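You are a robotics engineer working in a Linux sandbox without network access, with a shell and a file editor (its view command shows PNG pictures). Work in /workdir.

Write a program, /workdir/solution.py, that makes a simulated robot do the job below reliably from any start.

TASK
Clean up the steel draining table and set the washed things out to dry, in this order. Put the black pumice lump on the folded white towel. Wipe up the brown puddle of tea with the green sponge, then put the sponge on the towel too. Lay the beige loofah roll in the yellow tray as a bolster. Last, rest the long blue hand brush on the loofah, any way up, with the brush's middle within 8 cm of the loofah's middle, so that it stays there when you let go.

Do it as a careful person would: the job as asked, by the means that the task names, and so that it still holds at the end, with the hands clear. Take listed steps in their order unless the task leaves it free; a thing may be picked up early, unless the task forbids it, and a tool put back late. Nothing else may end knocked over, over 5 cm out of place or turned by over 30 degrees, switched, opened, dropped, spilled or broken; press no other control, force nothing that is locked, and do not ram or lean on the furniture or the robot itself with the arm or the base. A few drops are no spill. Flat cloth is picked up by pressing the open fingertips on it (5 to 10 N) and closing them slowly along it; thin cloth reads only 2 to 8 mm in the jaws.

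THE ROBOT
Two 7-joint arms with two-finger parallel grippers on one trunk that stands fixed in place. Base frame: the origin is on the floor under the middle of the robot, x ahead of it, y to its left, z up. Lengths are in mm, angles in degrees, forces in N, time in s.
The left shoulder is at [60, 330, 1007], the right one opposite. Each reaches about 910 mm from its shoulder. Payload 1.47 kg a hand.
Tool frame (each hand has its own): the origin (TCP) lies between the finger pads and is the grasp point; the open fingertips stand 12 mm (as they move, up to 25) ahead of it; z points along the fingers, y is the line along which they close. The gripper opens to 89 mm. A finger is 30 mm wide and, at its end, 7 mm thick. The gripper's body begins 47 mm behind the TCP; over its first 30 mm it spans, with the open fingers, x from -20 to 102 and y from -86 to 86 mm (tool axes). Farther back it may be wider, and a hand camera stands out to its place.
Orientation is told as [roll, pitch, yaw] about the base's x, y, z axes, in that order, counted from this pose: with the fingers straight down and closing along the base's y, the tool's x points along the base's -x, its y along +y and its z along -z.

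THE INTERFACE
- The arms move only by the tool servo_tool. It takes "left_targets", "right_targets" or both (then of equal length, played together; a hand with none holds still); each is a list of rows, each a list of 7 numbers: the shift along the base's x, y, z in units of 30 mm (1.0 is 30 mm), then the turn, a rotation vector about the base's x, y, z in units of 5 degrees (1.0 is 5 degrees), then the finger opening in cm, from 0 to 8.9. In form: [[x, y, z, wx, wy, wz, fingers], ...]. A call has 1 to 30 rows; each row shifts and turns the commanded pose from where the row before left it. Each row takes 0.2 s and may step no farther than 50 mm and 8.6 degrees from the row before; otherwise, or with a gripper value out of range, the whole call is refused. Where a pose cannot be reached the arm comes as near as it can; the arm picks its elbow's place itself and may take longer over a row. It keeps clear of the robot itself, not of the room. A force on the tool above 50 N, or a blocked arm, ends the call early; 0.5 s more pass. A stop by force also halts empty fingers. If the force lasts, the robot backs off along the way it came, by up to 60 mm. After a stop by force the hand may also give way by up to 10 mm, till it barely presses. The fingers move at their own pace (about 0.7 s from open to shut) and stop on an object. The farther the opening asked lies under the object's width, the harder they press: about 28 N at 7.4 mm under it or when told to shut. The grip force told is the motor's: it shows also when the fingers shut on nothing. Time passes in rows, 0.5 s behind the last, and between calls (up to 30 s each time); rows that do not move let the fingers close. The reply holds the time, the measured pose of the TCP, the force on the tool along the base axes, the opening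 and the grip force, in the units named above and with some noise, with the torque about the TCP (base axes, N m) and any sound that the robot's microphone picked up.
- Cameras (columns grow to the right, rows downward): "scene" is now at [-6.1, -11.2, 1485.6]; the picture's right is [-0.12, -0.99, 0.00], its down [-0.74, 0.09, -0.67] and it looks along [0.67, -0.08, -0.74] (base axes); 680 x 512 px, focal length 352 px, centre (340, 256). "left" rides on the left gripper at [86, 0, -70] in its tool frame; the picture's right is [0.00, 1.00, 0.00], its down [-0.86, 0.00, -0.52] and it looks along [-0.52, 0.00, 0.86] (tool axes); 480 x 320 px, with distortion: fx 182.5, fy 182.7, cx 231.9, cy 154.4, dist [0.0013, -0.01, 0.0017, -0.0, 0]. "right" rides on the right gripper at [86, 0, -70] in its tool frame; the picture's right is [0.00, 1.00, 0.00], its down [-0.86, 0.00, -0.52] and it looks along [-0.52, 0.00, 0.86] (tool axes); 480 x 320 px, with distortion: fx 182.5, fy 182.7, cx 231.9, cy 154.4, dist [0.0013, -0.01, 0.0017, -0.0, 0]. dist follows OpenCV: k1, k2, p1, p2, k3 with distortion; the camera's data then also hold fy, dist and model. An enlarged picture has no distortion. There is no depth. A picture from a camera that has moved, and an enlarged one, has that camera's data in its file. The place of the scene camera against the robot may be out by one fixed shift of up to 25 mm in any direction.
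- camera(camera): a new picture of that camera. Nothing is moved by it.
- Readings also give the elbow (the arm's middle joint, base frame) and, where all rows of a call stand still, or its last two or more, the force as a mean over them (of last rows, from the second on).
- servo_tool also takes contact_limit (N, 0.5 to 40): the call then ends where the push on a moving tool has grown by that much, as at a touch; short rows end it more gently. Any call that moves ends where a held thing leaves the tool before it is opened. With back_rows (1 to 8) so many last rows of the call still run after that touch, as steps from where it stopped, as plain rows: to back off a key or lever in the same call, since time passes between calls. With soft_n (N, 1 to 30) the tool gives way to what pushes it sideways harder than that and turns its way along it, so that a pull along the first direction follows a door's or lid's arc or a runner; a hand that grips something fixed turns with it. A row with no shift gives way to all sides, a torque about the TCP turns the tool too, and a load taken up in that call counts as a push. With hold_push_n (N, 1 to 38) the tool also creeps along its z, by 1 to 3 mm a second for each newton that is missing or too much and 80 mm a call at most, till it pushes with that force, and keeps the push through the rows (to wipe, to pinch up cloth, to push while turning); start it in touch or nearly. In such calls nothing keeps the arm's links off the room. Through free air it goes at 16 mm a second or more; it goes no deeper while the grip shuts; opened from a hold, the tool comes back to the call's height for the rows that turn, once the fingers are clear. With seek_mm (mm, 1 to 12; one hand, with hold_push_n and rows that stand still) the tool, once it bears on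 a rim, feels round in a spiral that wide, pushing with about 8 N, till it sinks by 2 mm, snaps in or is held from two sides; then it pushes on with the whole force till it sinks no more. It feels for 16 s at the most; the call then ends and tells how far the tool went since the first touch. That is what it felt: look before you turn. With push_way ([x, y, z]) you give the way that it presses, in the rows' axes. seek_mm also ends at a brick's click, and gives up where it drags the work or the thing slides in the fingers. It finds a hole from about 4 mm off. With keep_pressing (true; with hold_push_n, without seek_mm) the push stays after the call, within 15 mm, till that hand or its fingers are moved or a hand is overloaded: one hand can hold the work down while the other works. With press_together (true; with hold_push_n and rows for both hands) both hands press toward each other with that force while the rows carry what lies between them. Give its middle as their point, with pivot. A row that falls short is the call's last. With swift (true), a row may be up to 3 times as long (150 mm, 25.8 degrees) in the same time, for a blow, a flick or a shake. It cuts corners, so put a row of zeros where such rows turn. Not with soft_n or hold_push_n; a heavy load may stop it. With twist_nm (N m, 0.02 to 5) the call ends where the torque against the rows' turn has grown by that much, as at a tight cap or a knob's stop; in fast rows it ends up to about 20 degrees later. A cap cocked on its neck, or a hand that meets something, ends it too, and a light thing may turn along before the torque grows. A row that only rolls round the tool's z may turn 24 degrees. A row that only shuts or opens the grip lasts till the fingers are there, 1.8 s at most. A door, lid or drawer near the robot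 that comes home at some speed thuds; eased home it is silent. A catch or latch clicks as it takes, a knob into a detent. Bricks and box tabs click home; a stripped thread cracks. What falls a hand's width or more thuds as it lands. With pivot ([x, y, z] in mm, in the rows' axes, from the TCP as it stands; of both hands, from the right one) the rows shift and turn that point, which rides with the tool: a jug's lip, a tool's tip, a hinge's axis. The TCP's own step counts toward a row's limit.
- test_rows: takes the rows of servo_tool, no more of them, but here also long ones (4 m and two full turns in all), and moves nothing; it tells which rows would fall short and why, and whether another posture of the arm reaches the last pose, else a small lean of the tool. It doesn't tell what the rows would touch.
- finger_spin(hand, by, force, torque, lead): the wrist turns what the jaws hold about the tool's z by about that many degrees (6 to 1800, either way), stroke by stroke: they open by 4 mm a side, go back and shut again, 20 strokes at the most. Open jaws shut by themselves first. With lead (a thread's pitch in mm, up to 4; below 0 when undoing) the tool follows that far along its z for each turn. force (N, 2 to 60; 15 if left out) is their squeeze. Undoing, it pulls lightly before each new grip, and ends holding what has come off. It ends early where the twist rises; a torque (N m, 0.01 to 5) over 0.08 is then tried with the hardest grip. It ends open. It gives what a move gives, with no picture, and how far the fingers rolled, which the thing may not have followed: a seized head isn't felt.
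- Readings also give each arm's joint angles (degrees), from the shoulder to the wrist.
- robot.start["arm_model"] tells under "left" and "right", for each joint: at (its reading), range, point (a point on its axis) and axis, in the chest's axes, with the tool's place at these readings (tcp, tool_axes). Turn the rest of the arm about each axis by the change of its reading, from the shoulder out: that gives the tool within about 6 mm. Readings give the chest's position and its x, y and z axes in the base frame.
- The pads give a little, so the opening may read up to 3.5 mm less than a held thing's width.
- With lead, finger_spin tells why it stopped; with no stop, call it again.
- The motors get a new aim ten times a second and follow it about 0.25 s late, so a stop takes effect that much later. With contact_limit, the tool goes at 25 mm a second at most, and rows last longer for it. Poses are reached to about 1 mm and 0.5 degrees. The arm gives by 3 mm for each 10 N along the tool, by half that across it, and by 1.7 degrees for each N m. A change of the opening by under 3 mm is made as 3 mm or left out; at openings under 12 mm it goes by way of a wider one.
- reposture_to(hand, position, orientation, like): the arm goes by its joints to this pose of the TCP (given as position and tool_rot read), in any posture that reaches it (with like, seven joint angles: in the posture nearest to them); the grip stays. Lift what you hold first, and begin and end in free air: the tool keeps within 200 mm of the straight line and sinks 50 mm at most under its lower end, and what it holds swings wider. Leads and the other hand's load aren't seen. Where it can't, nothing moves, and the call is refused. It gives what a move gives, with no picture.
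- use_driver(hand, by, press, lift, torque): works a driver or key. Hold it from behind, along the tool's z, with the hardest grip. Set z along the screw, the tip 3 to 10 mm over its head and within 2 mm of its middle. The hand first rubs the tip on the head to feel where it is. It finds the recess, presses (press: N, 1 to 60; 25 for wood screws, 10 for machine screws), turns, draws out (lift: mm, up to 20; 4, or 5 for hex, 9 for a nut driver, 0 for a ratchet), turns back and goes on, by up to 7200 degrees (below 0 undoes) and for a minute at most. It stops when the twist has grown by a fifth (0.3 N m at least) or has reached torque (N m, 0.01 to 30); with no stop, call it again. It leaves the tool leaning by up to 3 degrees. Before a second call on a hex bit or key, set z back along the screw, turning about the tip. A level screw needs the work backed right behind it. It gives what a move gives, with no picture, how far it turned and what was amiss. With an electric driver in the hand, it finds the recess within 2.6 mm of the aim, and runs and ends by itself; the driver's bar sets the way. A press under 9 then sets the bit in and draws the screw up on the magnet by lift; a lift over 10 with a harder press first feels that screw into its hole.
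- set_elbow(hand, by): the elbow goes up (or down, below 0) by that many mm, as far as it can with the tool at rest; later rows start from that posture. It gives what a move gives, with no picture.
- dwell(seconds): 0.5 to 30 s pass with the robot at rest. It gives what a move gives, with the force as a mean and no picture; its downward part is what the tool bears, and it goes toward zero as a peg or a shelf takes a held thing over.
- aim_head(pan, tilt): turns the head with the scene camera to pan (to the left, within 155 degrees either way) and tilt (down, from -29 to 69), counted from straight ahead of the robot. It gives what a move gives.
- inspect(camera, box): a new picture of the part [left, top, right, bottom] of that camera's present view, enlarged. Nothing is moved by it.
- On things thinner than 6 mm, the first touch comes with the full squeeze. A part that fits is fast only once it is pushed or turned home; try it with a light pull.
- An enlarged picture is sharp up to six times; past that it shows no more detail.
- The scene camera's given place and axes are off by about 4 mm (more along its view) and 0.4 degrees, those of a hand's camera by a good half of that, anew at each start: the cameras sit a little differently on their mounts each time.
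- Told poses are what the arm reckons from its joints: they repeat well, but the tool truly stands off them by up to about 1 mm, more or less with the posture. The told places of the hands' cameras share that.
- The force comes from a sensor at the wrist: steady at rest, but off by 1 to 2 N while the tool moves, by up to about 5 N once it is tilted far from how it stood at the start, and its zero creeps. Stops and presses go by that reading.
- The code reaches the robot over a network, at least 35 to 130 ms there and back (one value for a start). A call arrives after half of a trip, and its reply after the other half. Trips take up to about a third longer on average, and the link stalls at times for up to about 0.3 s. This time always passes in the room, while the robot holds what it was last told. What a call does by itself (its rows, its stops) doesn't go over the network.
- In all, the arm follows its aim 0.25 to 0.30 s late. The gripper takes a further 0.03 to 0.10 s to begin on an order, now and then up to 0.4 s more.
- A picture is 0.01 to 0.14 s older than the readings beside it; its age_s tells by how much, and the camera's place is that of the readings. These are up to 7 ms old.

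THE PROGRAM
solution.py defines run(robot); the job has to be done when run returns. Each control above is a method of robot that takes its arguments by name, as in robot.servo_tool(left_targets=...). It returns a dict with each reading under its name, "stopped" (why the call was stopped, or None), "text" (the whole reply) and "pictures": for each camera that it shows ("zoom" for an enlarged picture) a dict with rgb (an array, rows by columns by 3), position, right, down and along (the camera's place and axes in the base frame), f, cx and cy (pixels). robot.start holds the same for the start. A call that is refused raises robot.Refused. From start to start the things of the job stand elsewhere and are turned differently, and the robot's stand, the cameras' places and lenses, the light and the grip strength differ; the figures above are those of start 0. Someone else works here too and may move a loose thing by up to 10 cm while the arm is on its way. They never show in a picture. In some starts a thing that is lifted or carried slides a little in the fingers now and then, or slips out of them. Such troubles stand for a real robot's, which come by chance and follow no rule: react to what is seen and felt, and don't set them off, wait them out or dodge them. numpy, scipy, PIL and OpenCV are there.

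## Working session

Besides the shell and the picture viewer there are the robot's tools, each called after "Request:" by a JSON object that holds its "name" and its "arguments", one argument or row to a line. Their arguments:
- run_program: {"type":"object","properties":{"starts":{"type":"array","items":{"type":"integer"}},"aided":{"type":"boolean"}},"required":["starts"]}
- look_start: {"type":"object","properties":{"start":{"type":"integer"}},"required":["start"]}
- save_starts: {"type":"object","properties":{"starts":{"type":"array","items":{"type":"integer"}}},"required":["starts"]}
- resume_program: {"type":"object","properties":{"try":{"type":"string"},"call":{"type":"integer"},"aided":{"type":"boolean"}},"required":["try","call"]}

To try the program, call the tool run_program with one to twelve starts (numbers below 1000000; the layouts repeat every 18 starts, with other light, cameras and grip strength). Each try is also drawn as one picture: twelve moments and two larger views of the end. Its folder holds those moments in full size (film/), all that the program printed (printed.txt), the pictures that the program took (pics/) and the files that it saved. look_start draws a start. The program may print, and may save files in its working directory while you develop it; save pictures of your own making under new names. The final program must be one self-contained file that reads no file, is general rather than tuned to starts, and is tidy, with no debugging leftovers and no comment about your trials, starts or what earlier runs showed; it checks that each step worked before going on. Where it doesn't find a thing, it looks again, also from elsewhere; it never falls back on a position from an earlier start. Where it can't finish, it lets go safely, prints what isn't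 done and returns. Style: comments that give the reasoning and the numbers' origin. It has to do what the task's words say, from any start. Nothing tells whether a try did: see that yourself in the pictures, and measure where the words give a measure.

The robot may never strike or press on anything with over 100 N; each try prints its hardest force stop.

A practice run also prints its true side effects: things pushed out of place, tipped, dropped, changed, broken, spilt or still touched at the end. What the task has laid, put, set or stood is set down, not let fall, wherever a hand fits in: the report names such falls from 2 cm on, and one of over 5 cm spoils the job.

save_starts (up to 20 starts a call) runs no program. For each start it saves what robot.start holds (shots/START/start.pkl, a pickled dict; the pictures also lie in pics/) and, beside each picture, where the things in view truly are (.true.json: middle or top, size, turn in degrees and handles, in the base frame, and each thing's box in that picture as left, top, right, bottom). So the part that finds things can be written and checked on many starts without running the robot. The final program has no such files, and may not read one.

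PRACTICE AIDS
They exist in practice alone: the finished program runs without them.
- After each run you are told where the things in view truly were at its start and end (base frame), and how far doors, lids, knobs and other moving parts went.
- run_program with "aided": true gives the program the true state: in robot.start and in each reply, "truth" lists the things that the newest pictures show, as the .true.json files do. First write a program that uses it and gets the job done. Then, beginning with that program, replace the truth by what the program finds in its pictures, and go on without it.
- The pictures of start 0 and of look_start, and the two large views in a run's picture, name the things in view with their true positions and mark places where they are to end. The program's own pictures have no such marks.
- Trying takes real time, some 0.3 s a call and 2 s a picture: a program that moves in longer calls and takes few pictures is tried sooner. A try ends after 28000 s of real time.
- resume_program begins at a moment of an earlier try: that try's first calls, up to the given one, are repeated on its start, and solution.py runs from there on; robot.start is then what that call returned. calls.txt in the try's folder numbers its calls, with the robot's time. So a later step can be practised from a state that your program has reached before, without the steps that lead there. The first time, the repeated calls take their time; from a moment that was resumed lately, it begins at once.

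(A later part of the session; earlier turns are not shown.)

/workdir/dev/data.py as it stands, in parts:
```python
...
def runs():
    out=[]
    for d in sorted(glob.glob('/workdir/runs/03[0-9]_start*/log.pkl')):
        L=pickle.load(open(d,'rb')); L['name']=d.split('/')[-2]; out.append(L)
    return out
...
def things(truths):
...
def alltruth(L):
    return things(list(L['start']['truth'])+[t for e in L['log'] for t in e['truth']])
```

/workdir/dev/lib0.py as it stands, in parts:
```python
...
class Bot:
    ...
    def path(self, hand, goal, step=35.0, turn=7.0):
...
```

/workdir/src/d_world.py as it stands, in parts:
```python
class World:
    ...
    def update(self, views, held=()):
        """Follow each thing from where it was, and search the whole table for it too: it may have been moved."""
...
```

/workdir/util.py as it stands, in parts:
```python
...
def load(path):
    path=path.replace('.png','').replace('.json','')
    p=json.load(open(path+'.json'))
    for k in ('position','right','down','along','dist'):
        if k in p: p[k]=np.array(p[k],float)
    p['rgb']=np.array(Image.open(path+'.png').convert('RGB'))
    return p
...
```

```bash
cd /workdir && cat dev/lib0.py dev/e18.py dev/dv.py dev/data.py dev/t6.py
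```

```text
import numpy as np
import cv2
from scipy.spatial.transform import Rotation

UP = np.array([0.0, 0.0, 1.0])
DOWN = np.diag([-1.0, 1.0, -1.0])
SHOULDER = {"left": np.array([60.0, 330.0, 1007.0]), "right": np.array([60.0, -330.0, 1007.0])}

def wrap(a, period=360.0):
    return (a + period / 2) % period - period / 2

def frame(position=(0, 0, 0), yaw=0.0, pitch=0.0, roll=0.0):
    T = np.eye(4)
    T[:3, :3] = Rotation.from_euler("xyz", [roll, pitch, yaw], degrees=True).as_matrix()
    T[:3, 3] = position
    return T
FLIP = frame(pitch=180)
def shifted(T, d):
    T = T.copy(); T[:3, 3] += d; return T

def lean_spin(T):
    z = T[:3, 2]
    axis = np.cross(-UP, z)
    lean = axis / max(np.linalg.norm(axis), 1e-9) * np.arccos(np.clip(-z[2], -1, 1))
    upright = Rotation.from_rotvec(-lean).as_matrix() @ T[:3, :3] @ DOWN
    return lean, np.degrees(np.arctan2(upright[1, 0], upright[0, 0]))

def stretch_twist(hand, T):
    v = T[:3, :3].T @ (T[:3, 3] - 247 * T[:3, 2] - SHOULDER[hand])
    return np.hypot(v[2], np.hypot(v[0], v[1]) - 76), np.degrees(np.arctan2(v[1], v[0]))

class Bot:
    def __init__(self, robot):
        self.robot = robot; self.state = robot.start
        self.opening = {"left": 89.0, "right": 89.0}
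    def pose(self, hand):
        r, p, y = self.state[hand + "_tool_rot"]
        return frame(self.state[hand + "_position"], y, p, r) @ FLIP
    def path(self, hand, goal, step=35.0, turn=7.0):
        start = self.pose(hand)
        (l0, s0), (l1, s1) = lean_spin(start), lean_spin(goal)
        t0, t1 = stretch_twist(hand, start)[1], stretch_twist(hand, goal)[1]
        q7 = self.state[hand + "_joint angles"][6] * (1 if hand == "left" else -1)
        t0 = q7 + wrap(t0 - q7)
        want = t1 - t0
        ds = want + wrap(s1 - s0 - want)
        dp = goal[:3, 3] - start[:3, 3]
        n = int(np.ceil(max(np.linalg.norm(dp) / step, (abs(ds) + np.degrees(np.linalg.norm(l1 - l0))) / turn, 0.5)))
        w = np.ones(n)
        if n > 1: w = np.r_[0.3, 0.7, np.ones(n - 1), 0.7, 0.3]
        poses = [start]
        for k in np.cumsum(w) / w.sum():
            T = frame(start[:3, 3] + k * dp, s0 + k * ds) @ FLIP
            T[:3, :3] = Rotation.from_rotvec(l0 + k * (l1 - l0)).as_matrix() @ T[:3, :3]
            poses.append(T)
        return poses
    def rows(self, hand, poses):
        return [[*map(float, (b[:3, 3] - a[:3, 3]) / 30), *map(float, Rotation.from_matrix(b[:3, :3] @ a[:3, :3].T).as_rotvec(degrees=True) / 5), self.opening[hand] / 10] for a, b in zip(poses, poses[1:])]
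    def play(self, hand, rows, **kw):
        for i in range(0, len(rows), 30):
            self.state = self.robot.servo_tool(**{hand + "_targets": rows[i:i + 30]}, **kw)
            if self.state["stopped"]:
                print('  STOP', self.state['stopped']); return self.state["stopped"]
    def move(self, hand, goal, step=35.0, turn=7.0, **kw):
        r = self.play(hand, self.rows(hand, self.path(hand, goal, step, turn)), **kw)
        T = self.pose(hand)
        print('move', hand, goal[:3,3].round(), 'err', (T[:3,3]-goal[:3,3]).round(1), np.degrees(Rotation.from_matrix(T[:3,:3]@goal[:3,:3].T).magnitude()).round(1), 'st', np.round(stretch_twist(hand, goal)), 'q', self.state[hand+'_joint angles'], 'F', self.state[hand+'_wrist_force'], 'open', self.state[hand+'_opening'], self.state[hand+'_grasp_force'])
        return r
    def grip(self, hand, mm, n=2):
        self.opening[hand] = mm
        self.play(hand, [[0, 0, 0, 0, 0, 0, mm / 10]] * n)
        print('grip', hand, mm, self.state[hand+'_opening'], self.state[hand+'_grasp_force'], self.state[hand+'_wrist_force'])
    def weigh(self, hand):
        self.state = self.robot.dwell(seconds=1.0)
        print('weigh', self.state[hand+'_mean force'], self.state[hand+'_moment'])
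def tool(p, heading, tilt=0.0):
    """camera toward heading; fingers lean toward heading by tilt"""
    return frame(p, heading + 180, tilt) @ FLIP
def truth(r, name):
    for t in r['truth']:
        if t['name'].startswith(name): return t
import pickle, json
def both(b, goals):
    rows={h:b.rows(h,b.path(h,g,45,8)) for h,g in goals.items()}
    n=max(map(len,rows.values()))
    for h in rows: rows[h]+= [[0]*6+[8.9]]*(n-len(rows[h]))
    for i in range(0,n,30):
        b.state=b.robot.servo_tool(**{h+'_targets':r[i:i+30] for h,r in rows.items()})
    for h,g in goals.items():
        if np.abs((b.pose(h)-g)[:3,3]).max()>4: print(h,(b.pose(h)-g)[:3,3].round(),stretch_twist(h,g),b.state[h+'_joint angles'],b.state[h+'_elbow'],b.state['stopped'])
def run(robot):
    b=Bot(robot)
    yaw=-45 if truth(robot.start,'sponge')['centre'][1]<-250 else 0
    W=frame(yaw=yaw)
    log=[]
    def keep(r):
        log.append(dict(state={k:v for k,v in b.state.items() if k not in('pictures','truth')},truth=r['truth'],pic=list(r['pictures'].values())[0],name=list(r['pictures'])[0])); return log[-1]['pic']
    park=lambda yaw:{h:frame(SHOULDER[h],yaw)@tool((280,s*120,90),s*20) for h,s in (('left',1),('right',-1))}
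    both(b,park(0))
    p=keep(robot.camera(camera='scene'))
    if yaw: both(b,park(yaw))
    P=np.array([(W@[x,y,z,1])[:3] for x in(390,1020) for y in(-440,460) for z in(860,)]+[(W@[900,0,1050,1])[:3]])
    d=P-p['position']; uv=np.c_[p['cx']+p['f']*(d@p['right'])/(d@p['along']),p['cy']+p['f']*(d@p['down'])/(d@p['along'])]
    keep(robot.inspect(camera='scene',box=[*map(int,np.maximum(uv.min(0),0)),*map(int,np.minimum(uv.max(0),(680,512)))]))
    goals={}
    for h,s in (('left',1),('right',-1)):
        for back in range(0,300,20):
            g=W@tool((640-back,s*190,1100),0,15)
            if stretch_twist(h,g)[0]<620: break
        goals[h]=g
    both(b,goals)
    keep(robot.camera(camera='left')); keep(robot.camera(camera='right'))
    pickle.dump(dict(log=log,start={k:v for k,v in robot.start.items()}),open('log.pkl','wb'))
import sys; sys.path.insert(0,'/workdir'); sys.path.insert(0,'/workdir/dev')
import glob
exec(''.join(open(f).read() for f in sorted(glob.glob('/workdir/src/[abcd]_*.py'))))
import data
def hpose(st,h):
    r,p,y=st[h+'_tool_rot']; return frame(st[h+'_position'],y,p,r)@FLIP
def robot_solids(st,own=None):
    out=[]
    for h in HANDS:
        T=hpose(st,h); boxes=hand_boxes(st[h+'_opening'])
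        out+=skins(boxes[:7] if h==own else boxes,T)
        if h==own: continue
        out+=arm_solids(MODEL[0][h],st[h+'_joint angles'],frame(st['chest position']))
    return out
def mkview(name,pic,st,shift=(0,0,0)):
    return View(pic,robot_solids(st,name if name in HANDS else None),name not in HANDS,shift if name not in HANDS else (0,0,0))
def true_table(T):
    c=T['sponge'][0]; yaw=-45 if c[1]<-250 else 0
    return frame((c[0],c[1],860),yaw)@frame((190,90,0))
def draw(v,solids,col,im=None):
    im=v.rgb.copy() if im is None else im
    for o in v.outlines(solids): cv2.polylines(im,[np.round(o*16).astype(np.int32)],True,col,1,cv2.LINE_AA,4)
    return im
def sheet(ims,cols,w,out='v/a.png'):
    ims=[cv2.resize(i,(w,int(w*i.shape[0]/i.shape[1])),interpolation=cv2.INTER_CUBIC) for i in ims]; H=max(i.shape[0] for i in ims)
    M=np.zeros((H*((len(ims)+cols-1)//cols),w*cols,3),np.uint8)
    for k,i in enumerate(ims): M[k//cols*H:k//cols*H+i.shape[0],k%cols*w:k%cols*w+w]=i
    cv2.imwrite('/workdir/'+out,M[...,::-1])

MODEL=[data.runs()[0]['start']['arm_model']]

def true_shift(v,T):
    pairs=[]
    for n in ('sponge','cup','tray','loofah'):
        if n in T:
            r=Fitter(n,[v],{}).refine(frame(T[n][0],T[n][1]),step=16); pairs.append((r.pose[:3,3],np.array(T[n][0])))
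    return camera_shift(v.position,pairs)[0]
def crop(v,c,mm,sol=None,px=240):
    uv=v.project(c); r=mm/v.scale(np.array(c)); k=px/2/r
    M=np.array([[k,0,px/2-k*uv[0]],[0,k,px/2-k*uv[1]]]); im=cv2.warpAffine(v.rgb,M,(px,px),flags=cv2.INTER_CUBIC)
    if sol is not None:
        for o in v.outlines(sol): cv2.polylines(im,[np.round(((o-uv)*k+px/2)*16).astype(np.int32)],True,(255,0,0),1,cv2.LINE_AA,4)
    return im
np.set_printoptions(suppress=True,linewidth=200)
import pickle,glob,json,numpy as np
def runs():
    out=[]
    for d in sorted(glob.glob('/workdir/runs/03[0-9]_start*/log.pkl')):
        L=pickle.load(open(d,'rb')); L['name']=d.split('/')[-2]; out.append(L)
    return out
KEY={'pumice l':'pumice','folded h':'towel','sponge':'sponge','loofah':'loofah','hand bru':'brush','dosing c':'cup','laundry ':'soap'}
def things(truths):
    T={}
    for t in truths:
        n=t['name']
        if n.startswith('pocket finds tray'): 
            c=list(t.get('top',t.get('centre'))); c[2]=880; T['tray']=(c,t['yaw'])
        elif n=='sensor soap dispenser': T['dispenser']=(t['centre'],t['yaw'])
        elif n[:8] in KEY:
            if n=='sponge':
                C=np.array(t['corners']); e=[C[1]-C[0],C[2]-C[1]]; e=max(e,key=np.linalg.norm); T['sponge']=(t['centre'],np.degrees(np.arctan2(e[1],e[0])))
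            else: T[KEY[n[:8]]]=(t['centre'],t['yaw'])
    return T
def alltruth(L):
    return things(list(L['start']['truth'])+[t for e in L['log'] for t in e['truth']])
exec(open('/workdir/dev/dv.py').read())
import time
ims=[]
def errs(w,T):
    out=[]
    for n in SHAPES:
        if n not in w.poses: out.append(n[:3]+' MISSING'); continue
        if n in T:
            P=w.poses[n]; d=P[:3,3]-T[n][0]; dy=wrap(bearing(P[:3,0])-T[n][1]-(90 if n=='dispenser' else 0),SHAPES[n].period)
            out.append('%s(%.0f,%.0f,%.0f)'%(n[:3]+('' if P[2,2]>.9 else '!')+('' if n in w.fresh else '?'),d[0],d[1],dy if n!='cup' else 0))
    return ' '.join(out)
for L in data.runs():
    if L['name']<'031': continue
    T=data.alltruth(L); W=true_table(T); t=time.time()
    F,s=find_table(mkview('scene',L['log'][0]['pic'],L['log'][0]['state']))
    V=[mkview(e['name'],e['pic'],e['state']) for e in L['log'][1:]]
    for v in V: v.set_table(F)
    w=World(F); w.update(V[:1]); pairs=[]
    for v in V[1:]:
        for n in ('sponge','cup','tray','loofah','brush'):
            if n in w.poses:
                r=Fitter(n,[v],w.poses).refine(w.poses[n],step=16)
                if r.fit>.6 and r.seen>.7: pairs.append((w.poses[n][:3,3],r.pose[:3,3]))
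    sh,n=camera_shift(V[0].position,pairs); ts=true_shift(V[0],T)
    F[:3,3]=(lambda uv:(V[0].position.__iadd__(sh),V[0].unproject(uv,TOP)[0])[1])(V[0].project(F[None,:3,3]))
    for v in V: v.set_table(F)
    w=World(F); w.update(V[:1]); print(L['name'],sh.round(),ts.round(),n,len(pairs),local(W,F[:3,3])[:2].round(),'\n  ',errs(w,T))
    w.update(V); print('  ',errs(w,T),'%.1f'%(time.time()-t))
    grid,bare,warmth,rise,slope,br=w.tea(V[0])
    cm=lambda x,k:cv2.applyColorMap(np.clip(x*k*255,0,255).astype(np.uint8),cv2.COLORMAP_TURBO)[::-1,::-1,::-1]*bare[::-1,::-1,None].astype(np.uint8)
    if L['name'][-2:] in('24','29','31','46'): ims+=[cm(warmth,1.5),cm(rise,2.5),cm(slope,5),cm(br,1)]
sheet(ims,4,480)
```

```bash
cd /workdir && cat dev/e16.py dev/e17.py; cat util.py; ls runs; cat shots/0/pics/*scene*.true.json | head -c 3500
```

```text
def run(robot):
    b=Bot(robot); b.opening['right']=20
    f=lambda r:[[*map(int,x[1][:3]),int(x[2]),x[3]] for x in short(r) if x[0]!='pocket']
    G=frame((30,0,58),0,20)@FLIP
    H=frame((600,45,1070),180,0,-90)     # head to the robot, back to the right
    print(H[:3,:3].round(1))
    b.move('right',frame((640,-30,1010),180)@G)
    b.move('right',H@G)
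    print(f(robot.camera(camera='scene')))
    G2=frame((72,0,33),0,0,180)@frame(pitch=20)@FLIP
    b.opening['left']=70
    b.move('left',H@G2@frame((0,0,-90)))
    print(f(robot.camera(camera='left')))
    b.move('left',H@G2,step=10)
    robot.inspect(camera='scene',box=[200,110,400,260])
    b.grip('left',20)
    b.grip('right',70)
    print(f(robot.camera(camera='left')))
    b.move('right',H@G@frame((0,0,-80)),step=15)
    b.move('right',tool((330,-380,1080),-10))
    b.move('left',frame((600,120,1080),180,0,180)@G2)
    print(f(robot.camera(camera='left')))
    L=truth(robot.camera(camera='scene'),'loofah')
    Q=frame(L['centre'],L['yaw'])@frame((-35,0,30.5+62),0,0,180)
    b.move('left',shifted(Q@G2,(0,0,50)))
    print(f(robot.camera(camera='left')))
    b.move('left',shifted(Q@G2,(0,0,12)))
    b.move('left',shifted(Q@G2,(0,0,-8)),step=1.5,contact_limit=2)
    print(f(robot.camera(camera='left')))
    b.grip('left',56)
    print(f(robot.camera(camera='left')))
    b.move('left',b.pose('left')@frame((0,0,-80)),step=10)
    print(f(robot.camera(camera='left')))
def run(robot):
    b=Bot(robot)
    f=lambda r,n:[t for t in r['truth'] if t['name'].startswith(n)]
    with quiet(b):
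        b.move('right',tool((330,-380,1080),-10)); b.move('left',tool((330,400,1080),10))
    robot.inspect(camera='scene',box=[230,200,430,330])
    S=frame((500,-70,860),70-180+180)
    P=tool((500,-70,860+32),70)
    b.move('right',shifted(P,(0,0,100))); robot.camera(camera='right')
    b.move('right',P)
    for w in (60,54,48,42):
        b.grip('right',w,1)
    b.move('right',shifted(P,(0,0,40))); b.weigh('right'); print(f(robot.camera(camera='right'),'sponge'))
    Q=tool((497,-10,892),0)
    b.move('right',shifted(Q,(0,0,20))); b.weigh('right')
    for z in (0,-2,-4,-6,-8):
        b.move('right',shifted(Q,(0,0,z)))
    b.play('right',[[0,10/30,0,0,0,0,4.2]]*15,hold_push_n=6); print(b.state['text'])
    b.move('right',shifted(b.pose('right'),(0,0,50)))
    b.move('right',tool((500,-150,1000),0)); r=robot.camera(camera='right'); print(r['truth'])
    robot.inspect(camera='scene',box=[230,200,430,330])
    print(robot.test_rows(right_targets=[[20,0,0,0,0,0,4.2]]))
import json, numpy as np
from PIL import Image
def load(path):
    path=path.replace('.png','').replace('.json','')
    p=json.load(open(path+'.json'))
    for k in ('position','right','down','along','dist'):
        if k in p: p[k]=np.array(p[k],float)
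    p['rgb']=np.array(Image.open(path+'.png').convert('RGB'))
    return p
def ray(p,u,v): return p['along']+p['right']*(u-p['cx'])/p['f']+p['down']*(v-p['cy'])/p.get('fy',p['f'])
def hit(p,u,v,z=860,ax=2):
    d=ray(p,u,v); return p['position']+d*(z-p['position'][ax])/d[ax]
import cv2
def proj(p,X):
    d=np.asarray(X,float)-p['position']; z=d@p['along']
    return np.stack([p['cx']+p['f']*(d@p['right'])/z, p['cy']+p.get('fy',p['f'])*(d@p['down'])/z],-1)
def rect(p,z=860,x=(1150,0),y=(650,-1000),s=3.0):
    xs=np.arange(x[0],x[1],-s); ys=np.arange(y[0],y[1],-s)
    X,Y=np.meshgrid(xs,ys,indexing='ij'); uv=proj(p,np.stack([X,Y,np.full_like(X,z)],-1)).astype(np.float32)
    return cv2.remap(p['rgb'],uv[...,0]-.5,uv[...,1]-.5,cv2.INTER_LINEAR)
002_start0
003_start1
004_start16
004_start7
005_start13
006_start13
007_start13
008_start13
009_start13
010_start13
011_start13
012_start13
013_start13
014_start13
015_start13
016_start13
017_start13
018_start13
019_start13
020_start13
021_start13
022_start13
023_start13
024_start13
025_start13
026_start13
027_start13
028_start13
029_start13
030_start18
030_start19
030_start20
030_start21
030_start22
030_start28
031_start23
031_start24
031_start25
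031_start26
031_start27
031_start29
031_start30
031_start31
031_start46
{"time_s": 0.0, "things": [{"name": "pumice lump", "centre": [646.0, 326.0, 874.0], "size": [40.0, 40.0, 28.0], "yaw": 147.0, "tilt": 0, "foot_top_z": [860.0, 888.0], "box": [161, 226, 184, 249]}, {"name": "folded hand towel", "centre": [666.0, -302.0, 887.0], "size": [238.0, 176.0, 55.0], "yaw": -88.0, "tilt": 0, "foot_top_z": [850.0, 923.0], "box": [372, 183, 457, 239]}, {"name": "sponge", "centre": [500.0, -120.0, 876.0], "corners": [[514.0, -179.0, 874.0], [548.0, -84.0, 878.0], [486.0, -62.0, 878.0], [452.0, -156.0, 878.0]], "top_z": 892.0, "box": [338, 247, 390, 284]}, {"name": "loofah", "centre": [719.0, 180.0, 891.0], "size": [151.0, 61.0, 61.0], "yaw": 180.0, "tilt": 0, "foot_top_z": [860.0, 921.0], "box": [220, 181, 247, 235]}, {"name": "pocket finds tray inside", "top": [735.0, 31.0, 864.0], "size": [176.0, 116.0], "yaw": -20.0}, {"name": "hand brush", "centre": [830.0, -120.0, 899.0], "size": [284.0, 36.0, 78.0], "yaw": 180.0, "tilt": 0, "foot_top_z": [860.0, 938.0], "handles": [[914.0, -120.0, 923.0]], "box": [337, 136, 358, 201]}]}
```

View /workdir/start0/pics/000_scene.png

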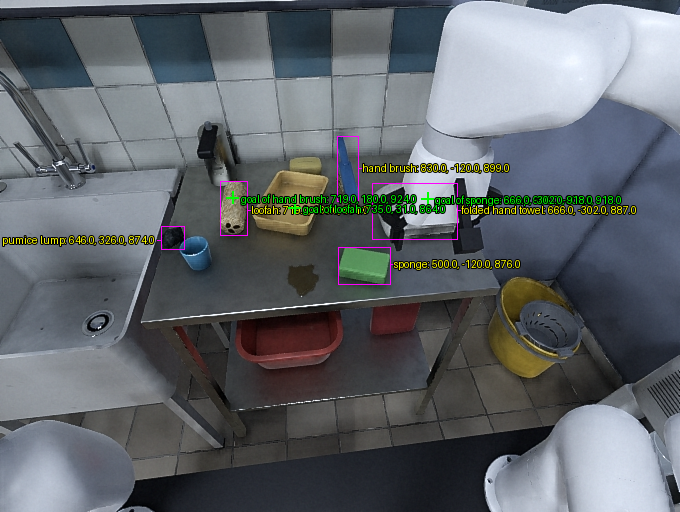

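```bash
cd /workdir && cat > dev/lay.py <<'EOF'
import sys; sys.path.insert(0,'/workdir/dev')
import data, json, glob, pickle, numpy as np
def layouts():
    out={}
    for k in range(18):
        T={}
        for f in sorted(glob.glob(f'/workdir/shots/{k}/pics/*.true.json')):
            T.update(data.things(json.load(open(f))['things']))
        out[k]=T
    for L in data.runs():
        k=int(L['name'].split('start')[1])%18
        out[k]={**out[k],**data.alltruth(L)}
    return out
if __name__=='__main__':
    for k,T in layouts().items():
        print(k,' '.join('%s(%d,%d,%d)'%(n[:3],*T[n][0][:2],T[n][1]) if n in T else n[:3]+'(--)' for n in ('pumice','towel','sponge','loofah','tray','brush','cup','soap','dispenser')))
EOF
python3 dev/lay.py; cat runs/028_start13/printed.txt; cat runs/029_start13/printed.txt | head -30
```

```text
0 pum(646,326,147) tow(666,-302,-88) spo(500,-120,70) loo(719,180,180) tra(735,31,-20) bru(830,-120,180) cup(565,250,180) soa(--) dis(--)
1 pum(438,420,-67) tow(570,-200,180) spo(500,-20,70) loo(638,357,65) tra(689,123,-96) bru(852,-144,-116) cup(516,350,180) soa(--) dis(811,330,-90)
2 pum(560,173,102) tow(741,-306,-21) spo(500,-120,70) loo(685,183,175) tra(713,18,-5) bru(788,-129,1) cup(563,250,180) soa(--) dis(--)
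3 pum(479,217,-128) tow(789,-249,-109) spo(500,-70,70) loo(683,186,-1) tra(663,52,5) bru(824,-70,180) cup(559,300,180) soa(--) dis(--)
4 pum(558,207,62) tow(643,-240,7) spo(550,-70,70) loo(720,241,81) tra(747,50,-4) bru(804,-82,8) cup(599,300,180) soa(--) dis(--)
5 pum(560,232,-18) tow(611,-250,180) spo(500,-70,70) loo(711,230,180) tra(736,67,1) bru(831,-101,-172) cup(557,300,180) soa(887,40,-90) dis(852,280,-90)
6 pum(593,107,120) tow(687,-247,-172) spo(500,-70,70) loo(681,296,72) tra(712,80,-90) bru(754,-92,6) cup(568,300,180) soa(898,40,-90) dis(863,280,-90)
7 pum(500,266,157) tow(571,-208,-2) spo(550,-20,70) loo(690,381,93) tra(729,151,40) bru(854,-20,180) cup(589,350,180) soa(919,90,-90) dis(884,330,-90)
8 pum(554,175,89) tow(612,-250,180) spo(500,-70,70) loo(654,328,79) tra(678,52,-12) bru(778,-113,179) cup(558,300,180) soa(888,40,-90) dis(853,280,-90)
9 pum(547,166,-37) tow(643,-270,-164) spo(500,-70,70) loo(699,258,-73) tra(709,50,180) bru(814,-70,180) cup(549,300,180) soa(879,40,-90) dis(844,280,-90)
10 pum(569,-54,132) tow(243,-549,-130) spo(340,-368,25) loo(713,-245,11) tra(538,-354,-141) bru(497,-713,90) cup(640,-145,135) soa(689,-562,-135) dis(834,-367,-135)
11 pum(479,115,56) tow(645,-307,166) spo(500,-120,70) loo(646,272,85) tra(667,55,-167) bru(820,-120,180) cup(555,250,180) soa(885,-10,-90) dis(849,230,-90)
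12 pum(444,264,44) tow(677,-280,-89) spo(500,-120,70) loo(655,255,74) tra(706,22,-10) bru(806,-120,180) cup(541,250,180) soa(871,-10,-90) dis(836,230,-90)
13 pum(444,289,-61) tow(570,-250,180) spo(500,-70,70) loo(664,321,77) tra(660,80,-90) bru(781,-70,180) cup(516,300,180) soa(846,40,-90) dis(811,280,-90)
14 pum(470,243,-74) tow(714,-242,1) spo(500,-70,70) loo(711,230,180) tra(701,80,-90) bru(777,-93,-9) cup(557,300,180) soa(--) dis(--)
15 pum(462,276,-136) tow(716,-231,177) spo(500,-70,70) loo(696,230,180) tra(705,112,179) bru(807,-70,180) cup(542,300,180) soa(--) dis(--)
16 pum(516,121,-173) tow(702,-298,-180) spo(550,-120,70) loo(762,180,180) tra(721,12,-178) bru(873,-120,180) cup(608,250,180) soa(--) dis(--)
17 pum(544,224,-15) tow(584,-192,-9) spo(500,-20,70) loo(674,338,118) tra(678,130,-90) bru(799,-20,180) cup(534,350,180) soa(--) dis(--)
[[-1. -0. -0.]
 [ 0. -0. -1.]
 [ 0. -1.  0.]]
move right [ 610.  -30. 1068.] err [ 0.   0.1 -0.4] 0.1 st [552. -29.] q [23.5, 16.0, 10.2, 86.1, -15.4, 62.0, 38.4] F [-1.2, 0.4, -2.1] open 36.0 27.5
move right [ 570.  -13. 1070.] err [ 0.  -0.  -0.3] 0.3 st [375. -10.] q [4.6, 5.9, 11.0, 125.3, 114.4, 63.2, -47.5] F [-3.6, -1.5, -1.6] open 36.0 28.5
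[[696, 87, 895, 91, 18], [598, 10, 1071, 178, 90]]
move left [ 497.   97. 1070.] err [ 0.8  0.  -0.4] 0.2 st [288.  11.] q [100.6, -79.5, -73.0, 147.7, 44.7, 0.0, -24.6] F [2.3, 1.8, -2.3] open 69.6 0.0
[[696, 87, 895, 91, 18], [598, 10, 1071, 178, 90]]
move left [ 528.   12. 1070.] err [-0.6  0.1 -0.5] 0.1 st [336.  11.] q [122.8, -84.7, -74.8, 138.0, 41.1, -13.8, -26.7] F [1.0, 5.0, -2.0] open 69.6 0.0
grip left 20 36.0 27.7 [1.3, 4.8, -0.3]
grip right 70 70.4 0.0 [-3.6, -1.4, 0.9]
[[696, 87, 895, 91, 18], [599, 6, 1068, 178, 90]]
move right [ 543.  -88. 1070.] err [ 0.2  0.2 -0.3] 0.3 st [333. -10.] q [-1.0, -1.3, 5.7, 134.3, 107.5, 72.3, -46.0] F [-3.6, -1.1, 0.8] open 70.4 0.1
move right [ 330. -380. 1080.] err [-0.5  0.6  0. ] 0.3 st [377.   0.] q [-25.1, -40.6, 9.6, 132.4, 6.3, 87.9, -7.6] F [0.2, -0.3, 0.2] open 70.4 0.1
move left [ 528.  120. 1047.] err [-0.6  0.7  0.3] 0.3 st [442.  25.] q [55.3, -7.7, -26.3, 117.0, -16.2, 53.4, 36.7] F [-0.3, 0.6, 0.0] open 36.0 28.4
[[696, 87, 895, 91, 18], [599, 121, 1042, -180, 178]]
move left [ 695.  124. 1004.] err [-0.6 -0.1  0.3] 0.3 st [612. -72.] q [22.7, 38.8, -19.8, 60.5, 32.4, 81.0, -86.3] F [0.5, 0.7, -0.6] open 36.0 28.1
[[696, 87, 895, 91, 18], [697, 52, 999, 91, 178]]
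move left [695. 124. 966.] err [-0.1 -0.2  0.5] 0.5 st [599. -73.] q [23.3, 39.0, -19.0, 66.0, 32.5, 75.8, -88.9] F [0.4, 0.3, -0.6] open 36.0 27.7
  STOP stopped in row 11 (left hand): the force on the tool changed by as much as was asked; the commanded pose now lies on the row's line, as far along as the tool got
move left [695. 124. 946.] err [ 0.2 -0.3 11.3] 0.9 st [593. -74.] q [22.9, 38.9, -18.4, 67.9, 33.5, 74.0, -89.8] F [0.2, 0.3, 0.2] open 36.0 27.9
[[696, 85, 895, 91, 19], [697, 52, 954, 91, 179]]
grip left 56 55.6 0.1 [0.7, 0.5, -0.5]
[[696, 85, 895, 91, 18], [697, 64, 954, 90, 173]]
move left [ 695.  152. 1032.] err [-0.3 -0.2 -0.7] 0.1 st [617. -74.] q [19.0, 37.2, -18.4, 58.4, 31.4, 84.4, -87.5] F [0.6, 0.3, -0.6] open 55.6 0.1
[[696, 85, 895, 91, 18], [697, 64, 954, 90, 173]]
move right [500. -70. 992.] err [-0.5  0.2  0.5] 0.4 st [493.  39.] q [22.7, 6.9, 8.3, 104.5, -0.9, 68.4, -38.3] F [-0.1, 0.1, 0.2] open 88.8 0.0
move right [500. -70. 892.] err [ 0.  -0.4  0.2] 0.1 st [455.  39.] q [22.5, 12.5, 8.4, 114.4, -2.1, 53.3, -38.0] F [-0.2, 0.0, 0.1] open 88.8 0.0
grip right 60 61.2 3.9 [-0.3, -0.2, 2.7]
grip right 54 55.6 5.8 [0.0, -0.3, 3.1]
grip right 48 50.0 7.2 [-0.5, 0.1, 3.9]
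grip right 42 44.4 8.9 [-0.1, -0.3, 4.9]
move right [500. -70. 932.] err [-0.8 -0.4 -2.9] 0.2 st [468.  39.] q [22.5, 9.8, 8.7, 111.4, -1.9, 58.9, -38.0] F [0.0, -0.1, -0.1] open 44.0 6.9
weigh [-0.07, -0.08, -0.09] [0.02, 0.0, 0.0]
[{'name': 'sponge', 'centre': [500.0, -71.0, 904.0], 'corners': [[514.0, -128.0, 902.0], [547.0, -36.0, 907.0], [485.0, -13.0, 907.0], [452.0, -105.0, 906.0]], 'top_z': 921.0}]
move right [497. -10. 912.] err [ 0.3 -0.8  0.2] 0.3 st [490. -36.] q [32.0, 16.4, 4.5, 105.5, -1.5, 58.0, 37.0] F [-0.1, 0.0, 0.0] open 44.0 6.6
weigh [-0.28, -0.07, -0.04] [0.02, -0.06, 0.0]
move right [497. -10. 892.] err [0.6 1.4 4.3] 0.5 st [484. -36.] q [32.1, 17.5, 4.6, 106.7, -1.7, 55.4, 37.3] F [-0.7, -0.9, 5.2] open 44.4 9.1
move right [497. -10. 890.] err [0.5 0.5 2.2] 0.4 st [483. -36.] q [32.2, 17.8, 4.5, 107.0, -1.9, 55.0, 37.8] F [-0.3, 0.0, 8.9] open 44.8 9.9
move right [497. -10. 888.] err [ 0.3 -0.2  1.8] 0.3 st [483. -36.] q [31.9, 18.1, 4.6, 106.9, -1.5, 55.1, 36.9] F [-0.2, 0.0, 11.0] open 44.0 11.8
move right [497. -10. 886.] err [1.  0.7 2.3] 0.2 st [482. -36.] q [32.1, 18.4, 4.5, 106.8, -1.7, 54.8, 37.6] F [-1.0, -0.7, 14.8] open 44.4 11.8
move right [497. -10. 884.] err [0.8 0.5 3.5] 0.3 st [482. -36.] q [32.0, 18.3, 4.5, 107.2, -1.7, 54.4, 37.6] F [-0.8, -0.7, 18.9] open 44.8 13.1
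time_s: 44.2
left_position: [329.8, 400.7, 1079.1]
left_tool_rot: [0.1, -0.2, -170.1]
left_wrist_force: [-0.1, 0.2, 0.3]
left_moment: [-0.04, -0.01, 0.0]
left_opening: 88.8
left_grasp_force: 0.1
left_joint angles: [-7.9, -38.9, -4.7, 132.0, -2.8, 87.0, -1.4]
left_elbow: [-81.9, 315.0, 1268.1]
right_position: [496.1, 137.0, 891.8]
right_tool_rot: [0.6, -0.3, 179.8]
right_wrist_force: [-0.5, -3.0, 6.2]
right_moment: [-0.06, -0.02, 0.01]
right_opening: 44.4
```

```bash
cd /workdir && ls runs/028_start13 runs/028_start13/* && python3 -c "
import pickle
s=pickle.load(open('shots/0/start.pkl','rb'))
print(s['arm_model']['left']); print(s['arm_model']['right']); print([k for k in s])"
```

```text
runs/028_start13/calls.txt
runs/028_start13/film.png
runs/028_start13/printed.txt
runs/028_start13/solution.py

runs/028_start13:
calls.txt
film
film.png
pics
printed.txt
solution.py

runs/028_start13/film:
00_63s.png
01_70s.png
02_70s.png
03_70s.png
04_77s.png
05_83s.png
06_92s.png
07_92s.png
08_97s.png
09_97s.png
10_105s.png
11_108s.png

runs/028_start13/pics:
052_right.json
052_right.png
056_scene.json
056_scene.png
058_left.json
058_left.png
061_zoom.json
061_zoom.png
064_left.json
064_left.png
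070_left.json
070_left.png
071_scene.json
071_scene.png
074_left.json
074_left.png
077_left.json
077_left.png
080_left.json
080_left.png
082_left.json
082_left.png
{'at': [-38.64, -13.98, -3.12, 105.32, -0.72, 88.63, 138.36], 'range': [[-175.0, 175.0], [-116.0, 118.0], [-175.0, 175.0], [-3.0, 181.0], [-175.0, 175.0], [-95.0, 178.0], [-175.0, 175.0]], 'point': [[60.0, 330.0, 0.0], [60.0, 330.0, 0.0], [4.7, 285.8, 284.3], [42.7, 319.8, 297.0], [299.3, 549.3, 366.3], [299.3, 549.3, 366.3], [356.1, 599.8, 269.3]], 'axis': [[0.0, 0.0, -1.0], [-0.6244, 0.7811, 0.0], [0.1887, 0.1508, -0.9704], [-0.6647, 0.747, -0.0131], [-0.7471, -0.6643, 0.0238], [-0.6645, 0.7473, -0.0005], [-0.0004, 0.0004, 1.0]], 'slides': [False, False, False, False, False, False, False], 'tcp': [356.2, 599.7, 119.5], 'tool_axes': [[-1.0, 0.0, -0.0004], [0.0, 1.0, -0.0004], [0.0004, -0.0004, -1.0]]}
{'at': [67.92, -34.21, -27.6, 120.08, -15.11, 90.99, -135.73], 'range': [[-175.0, 175.0], [-116.0, 118.0], [-175.0, 175.0], [-3.0, 181.0], [-175.0, 175.0], [-95.0, 178.0], [-175.0, 175.0]], 'point': [[60.0, -330.0, 0.0], [60.0, -330.0, 0.0], [-1.9, -482.6, 242.3], [35.1, -456.1, 268.5], [293.4, -232.3, 349.0], [293.4, -232.3, 349.0], [347.8, -179.3, 251.9]], 'axis': [[0.0, 0.0, 1.0], [-0.9267, 0.3758, 0.0], [-0.2113, -0.521, 0.827], [-0.6773, 0.6881, 0.2604], [0.7157, 0.6982, 0.0166], [-0.6983, 0.7158, -0.0002], [-0.0003, -0.0006, -1.0]], 'slides': [False, False, False, False, False, False, False], 'tcp': [347.8, -179.4, 102.1], 'tool_axes': [[-1.0, -0.0004, 0.0003], [-0.0004, 1.0, -0.0006], [-0.0003, -0.0006, -1.0]]}
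['stopped', 'text', 'time_s', 'left_position', 'left_tool_rot', 'left_wrist_force', 'left_moment', 'left_opening', 'left_grasp_force', 'left_joint angles', 'left_elbow', 'right_position', 'right_tool_rot', 'right_wrist_force', 'right_moment', 'right_opening', 'right_grasp_force', 'right_joint angles', 'right_elbow', 'chest position', 'chest axes', 'head pan, tilt', 'pictures', 'arm_model']
```

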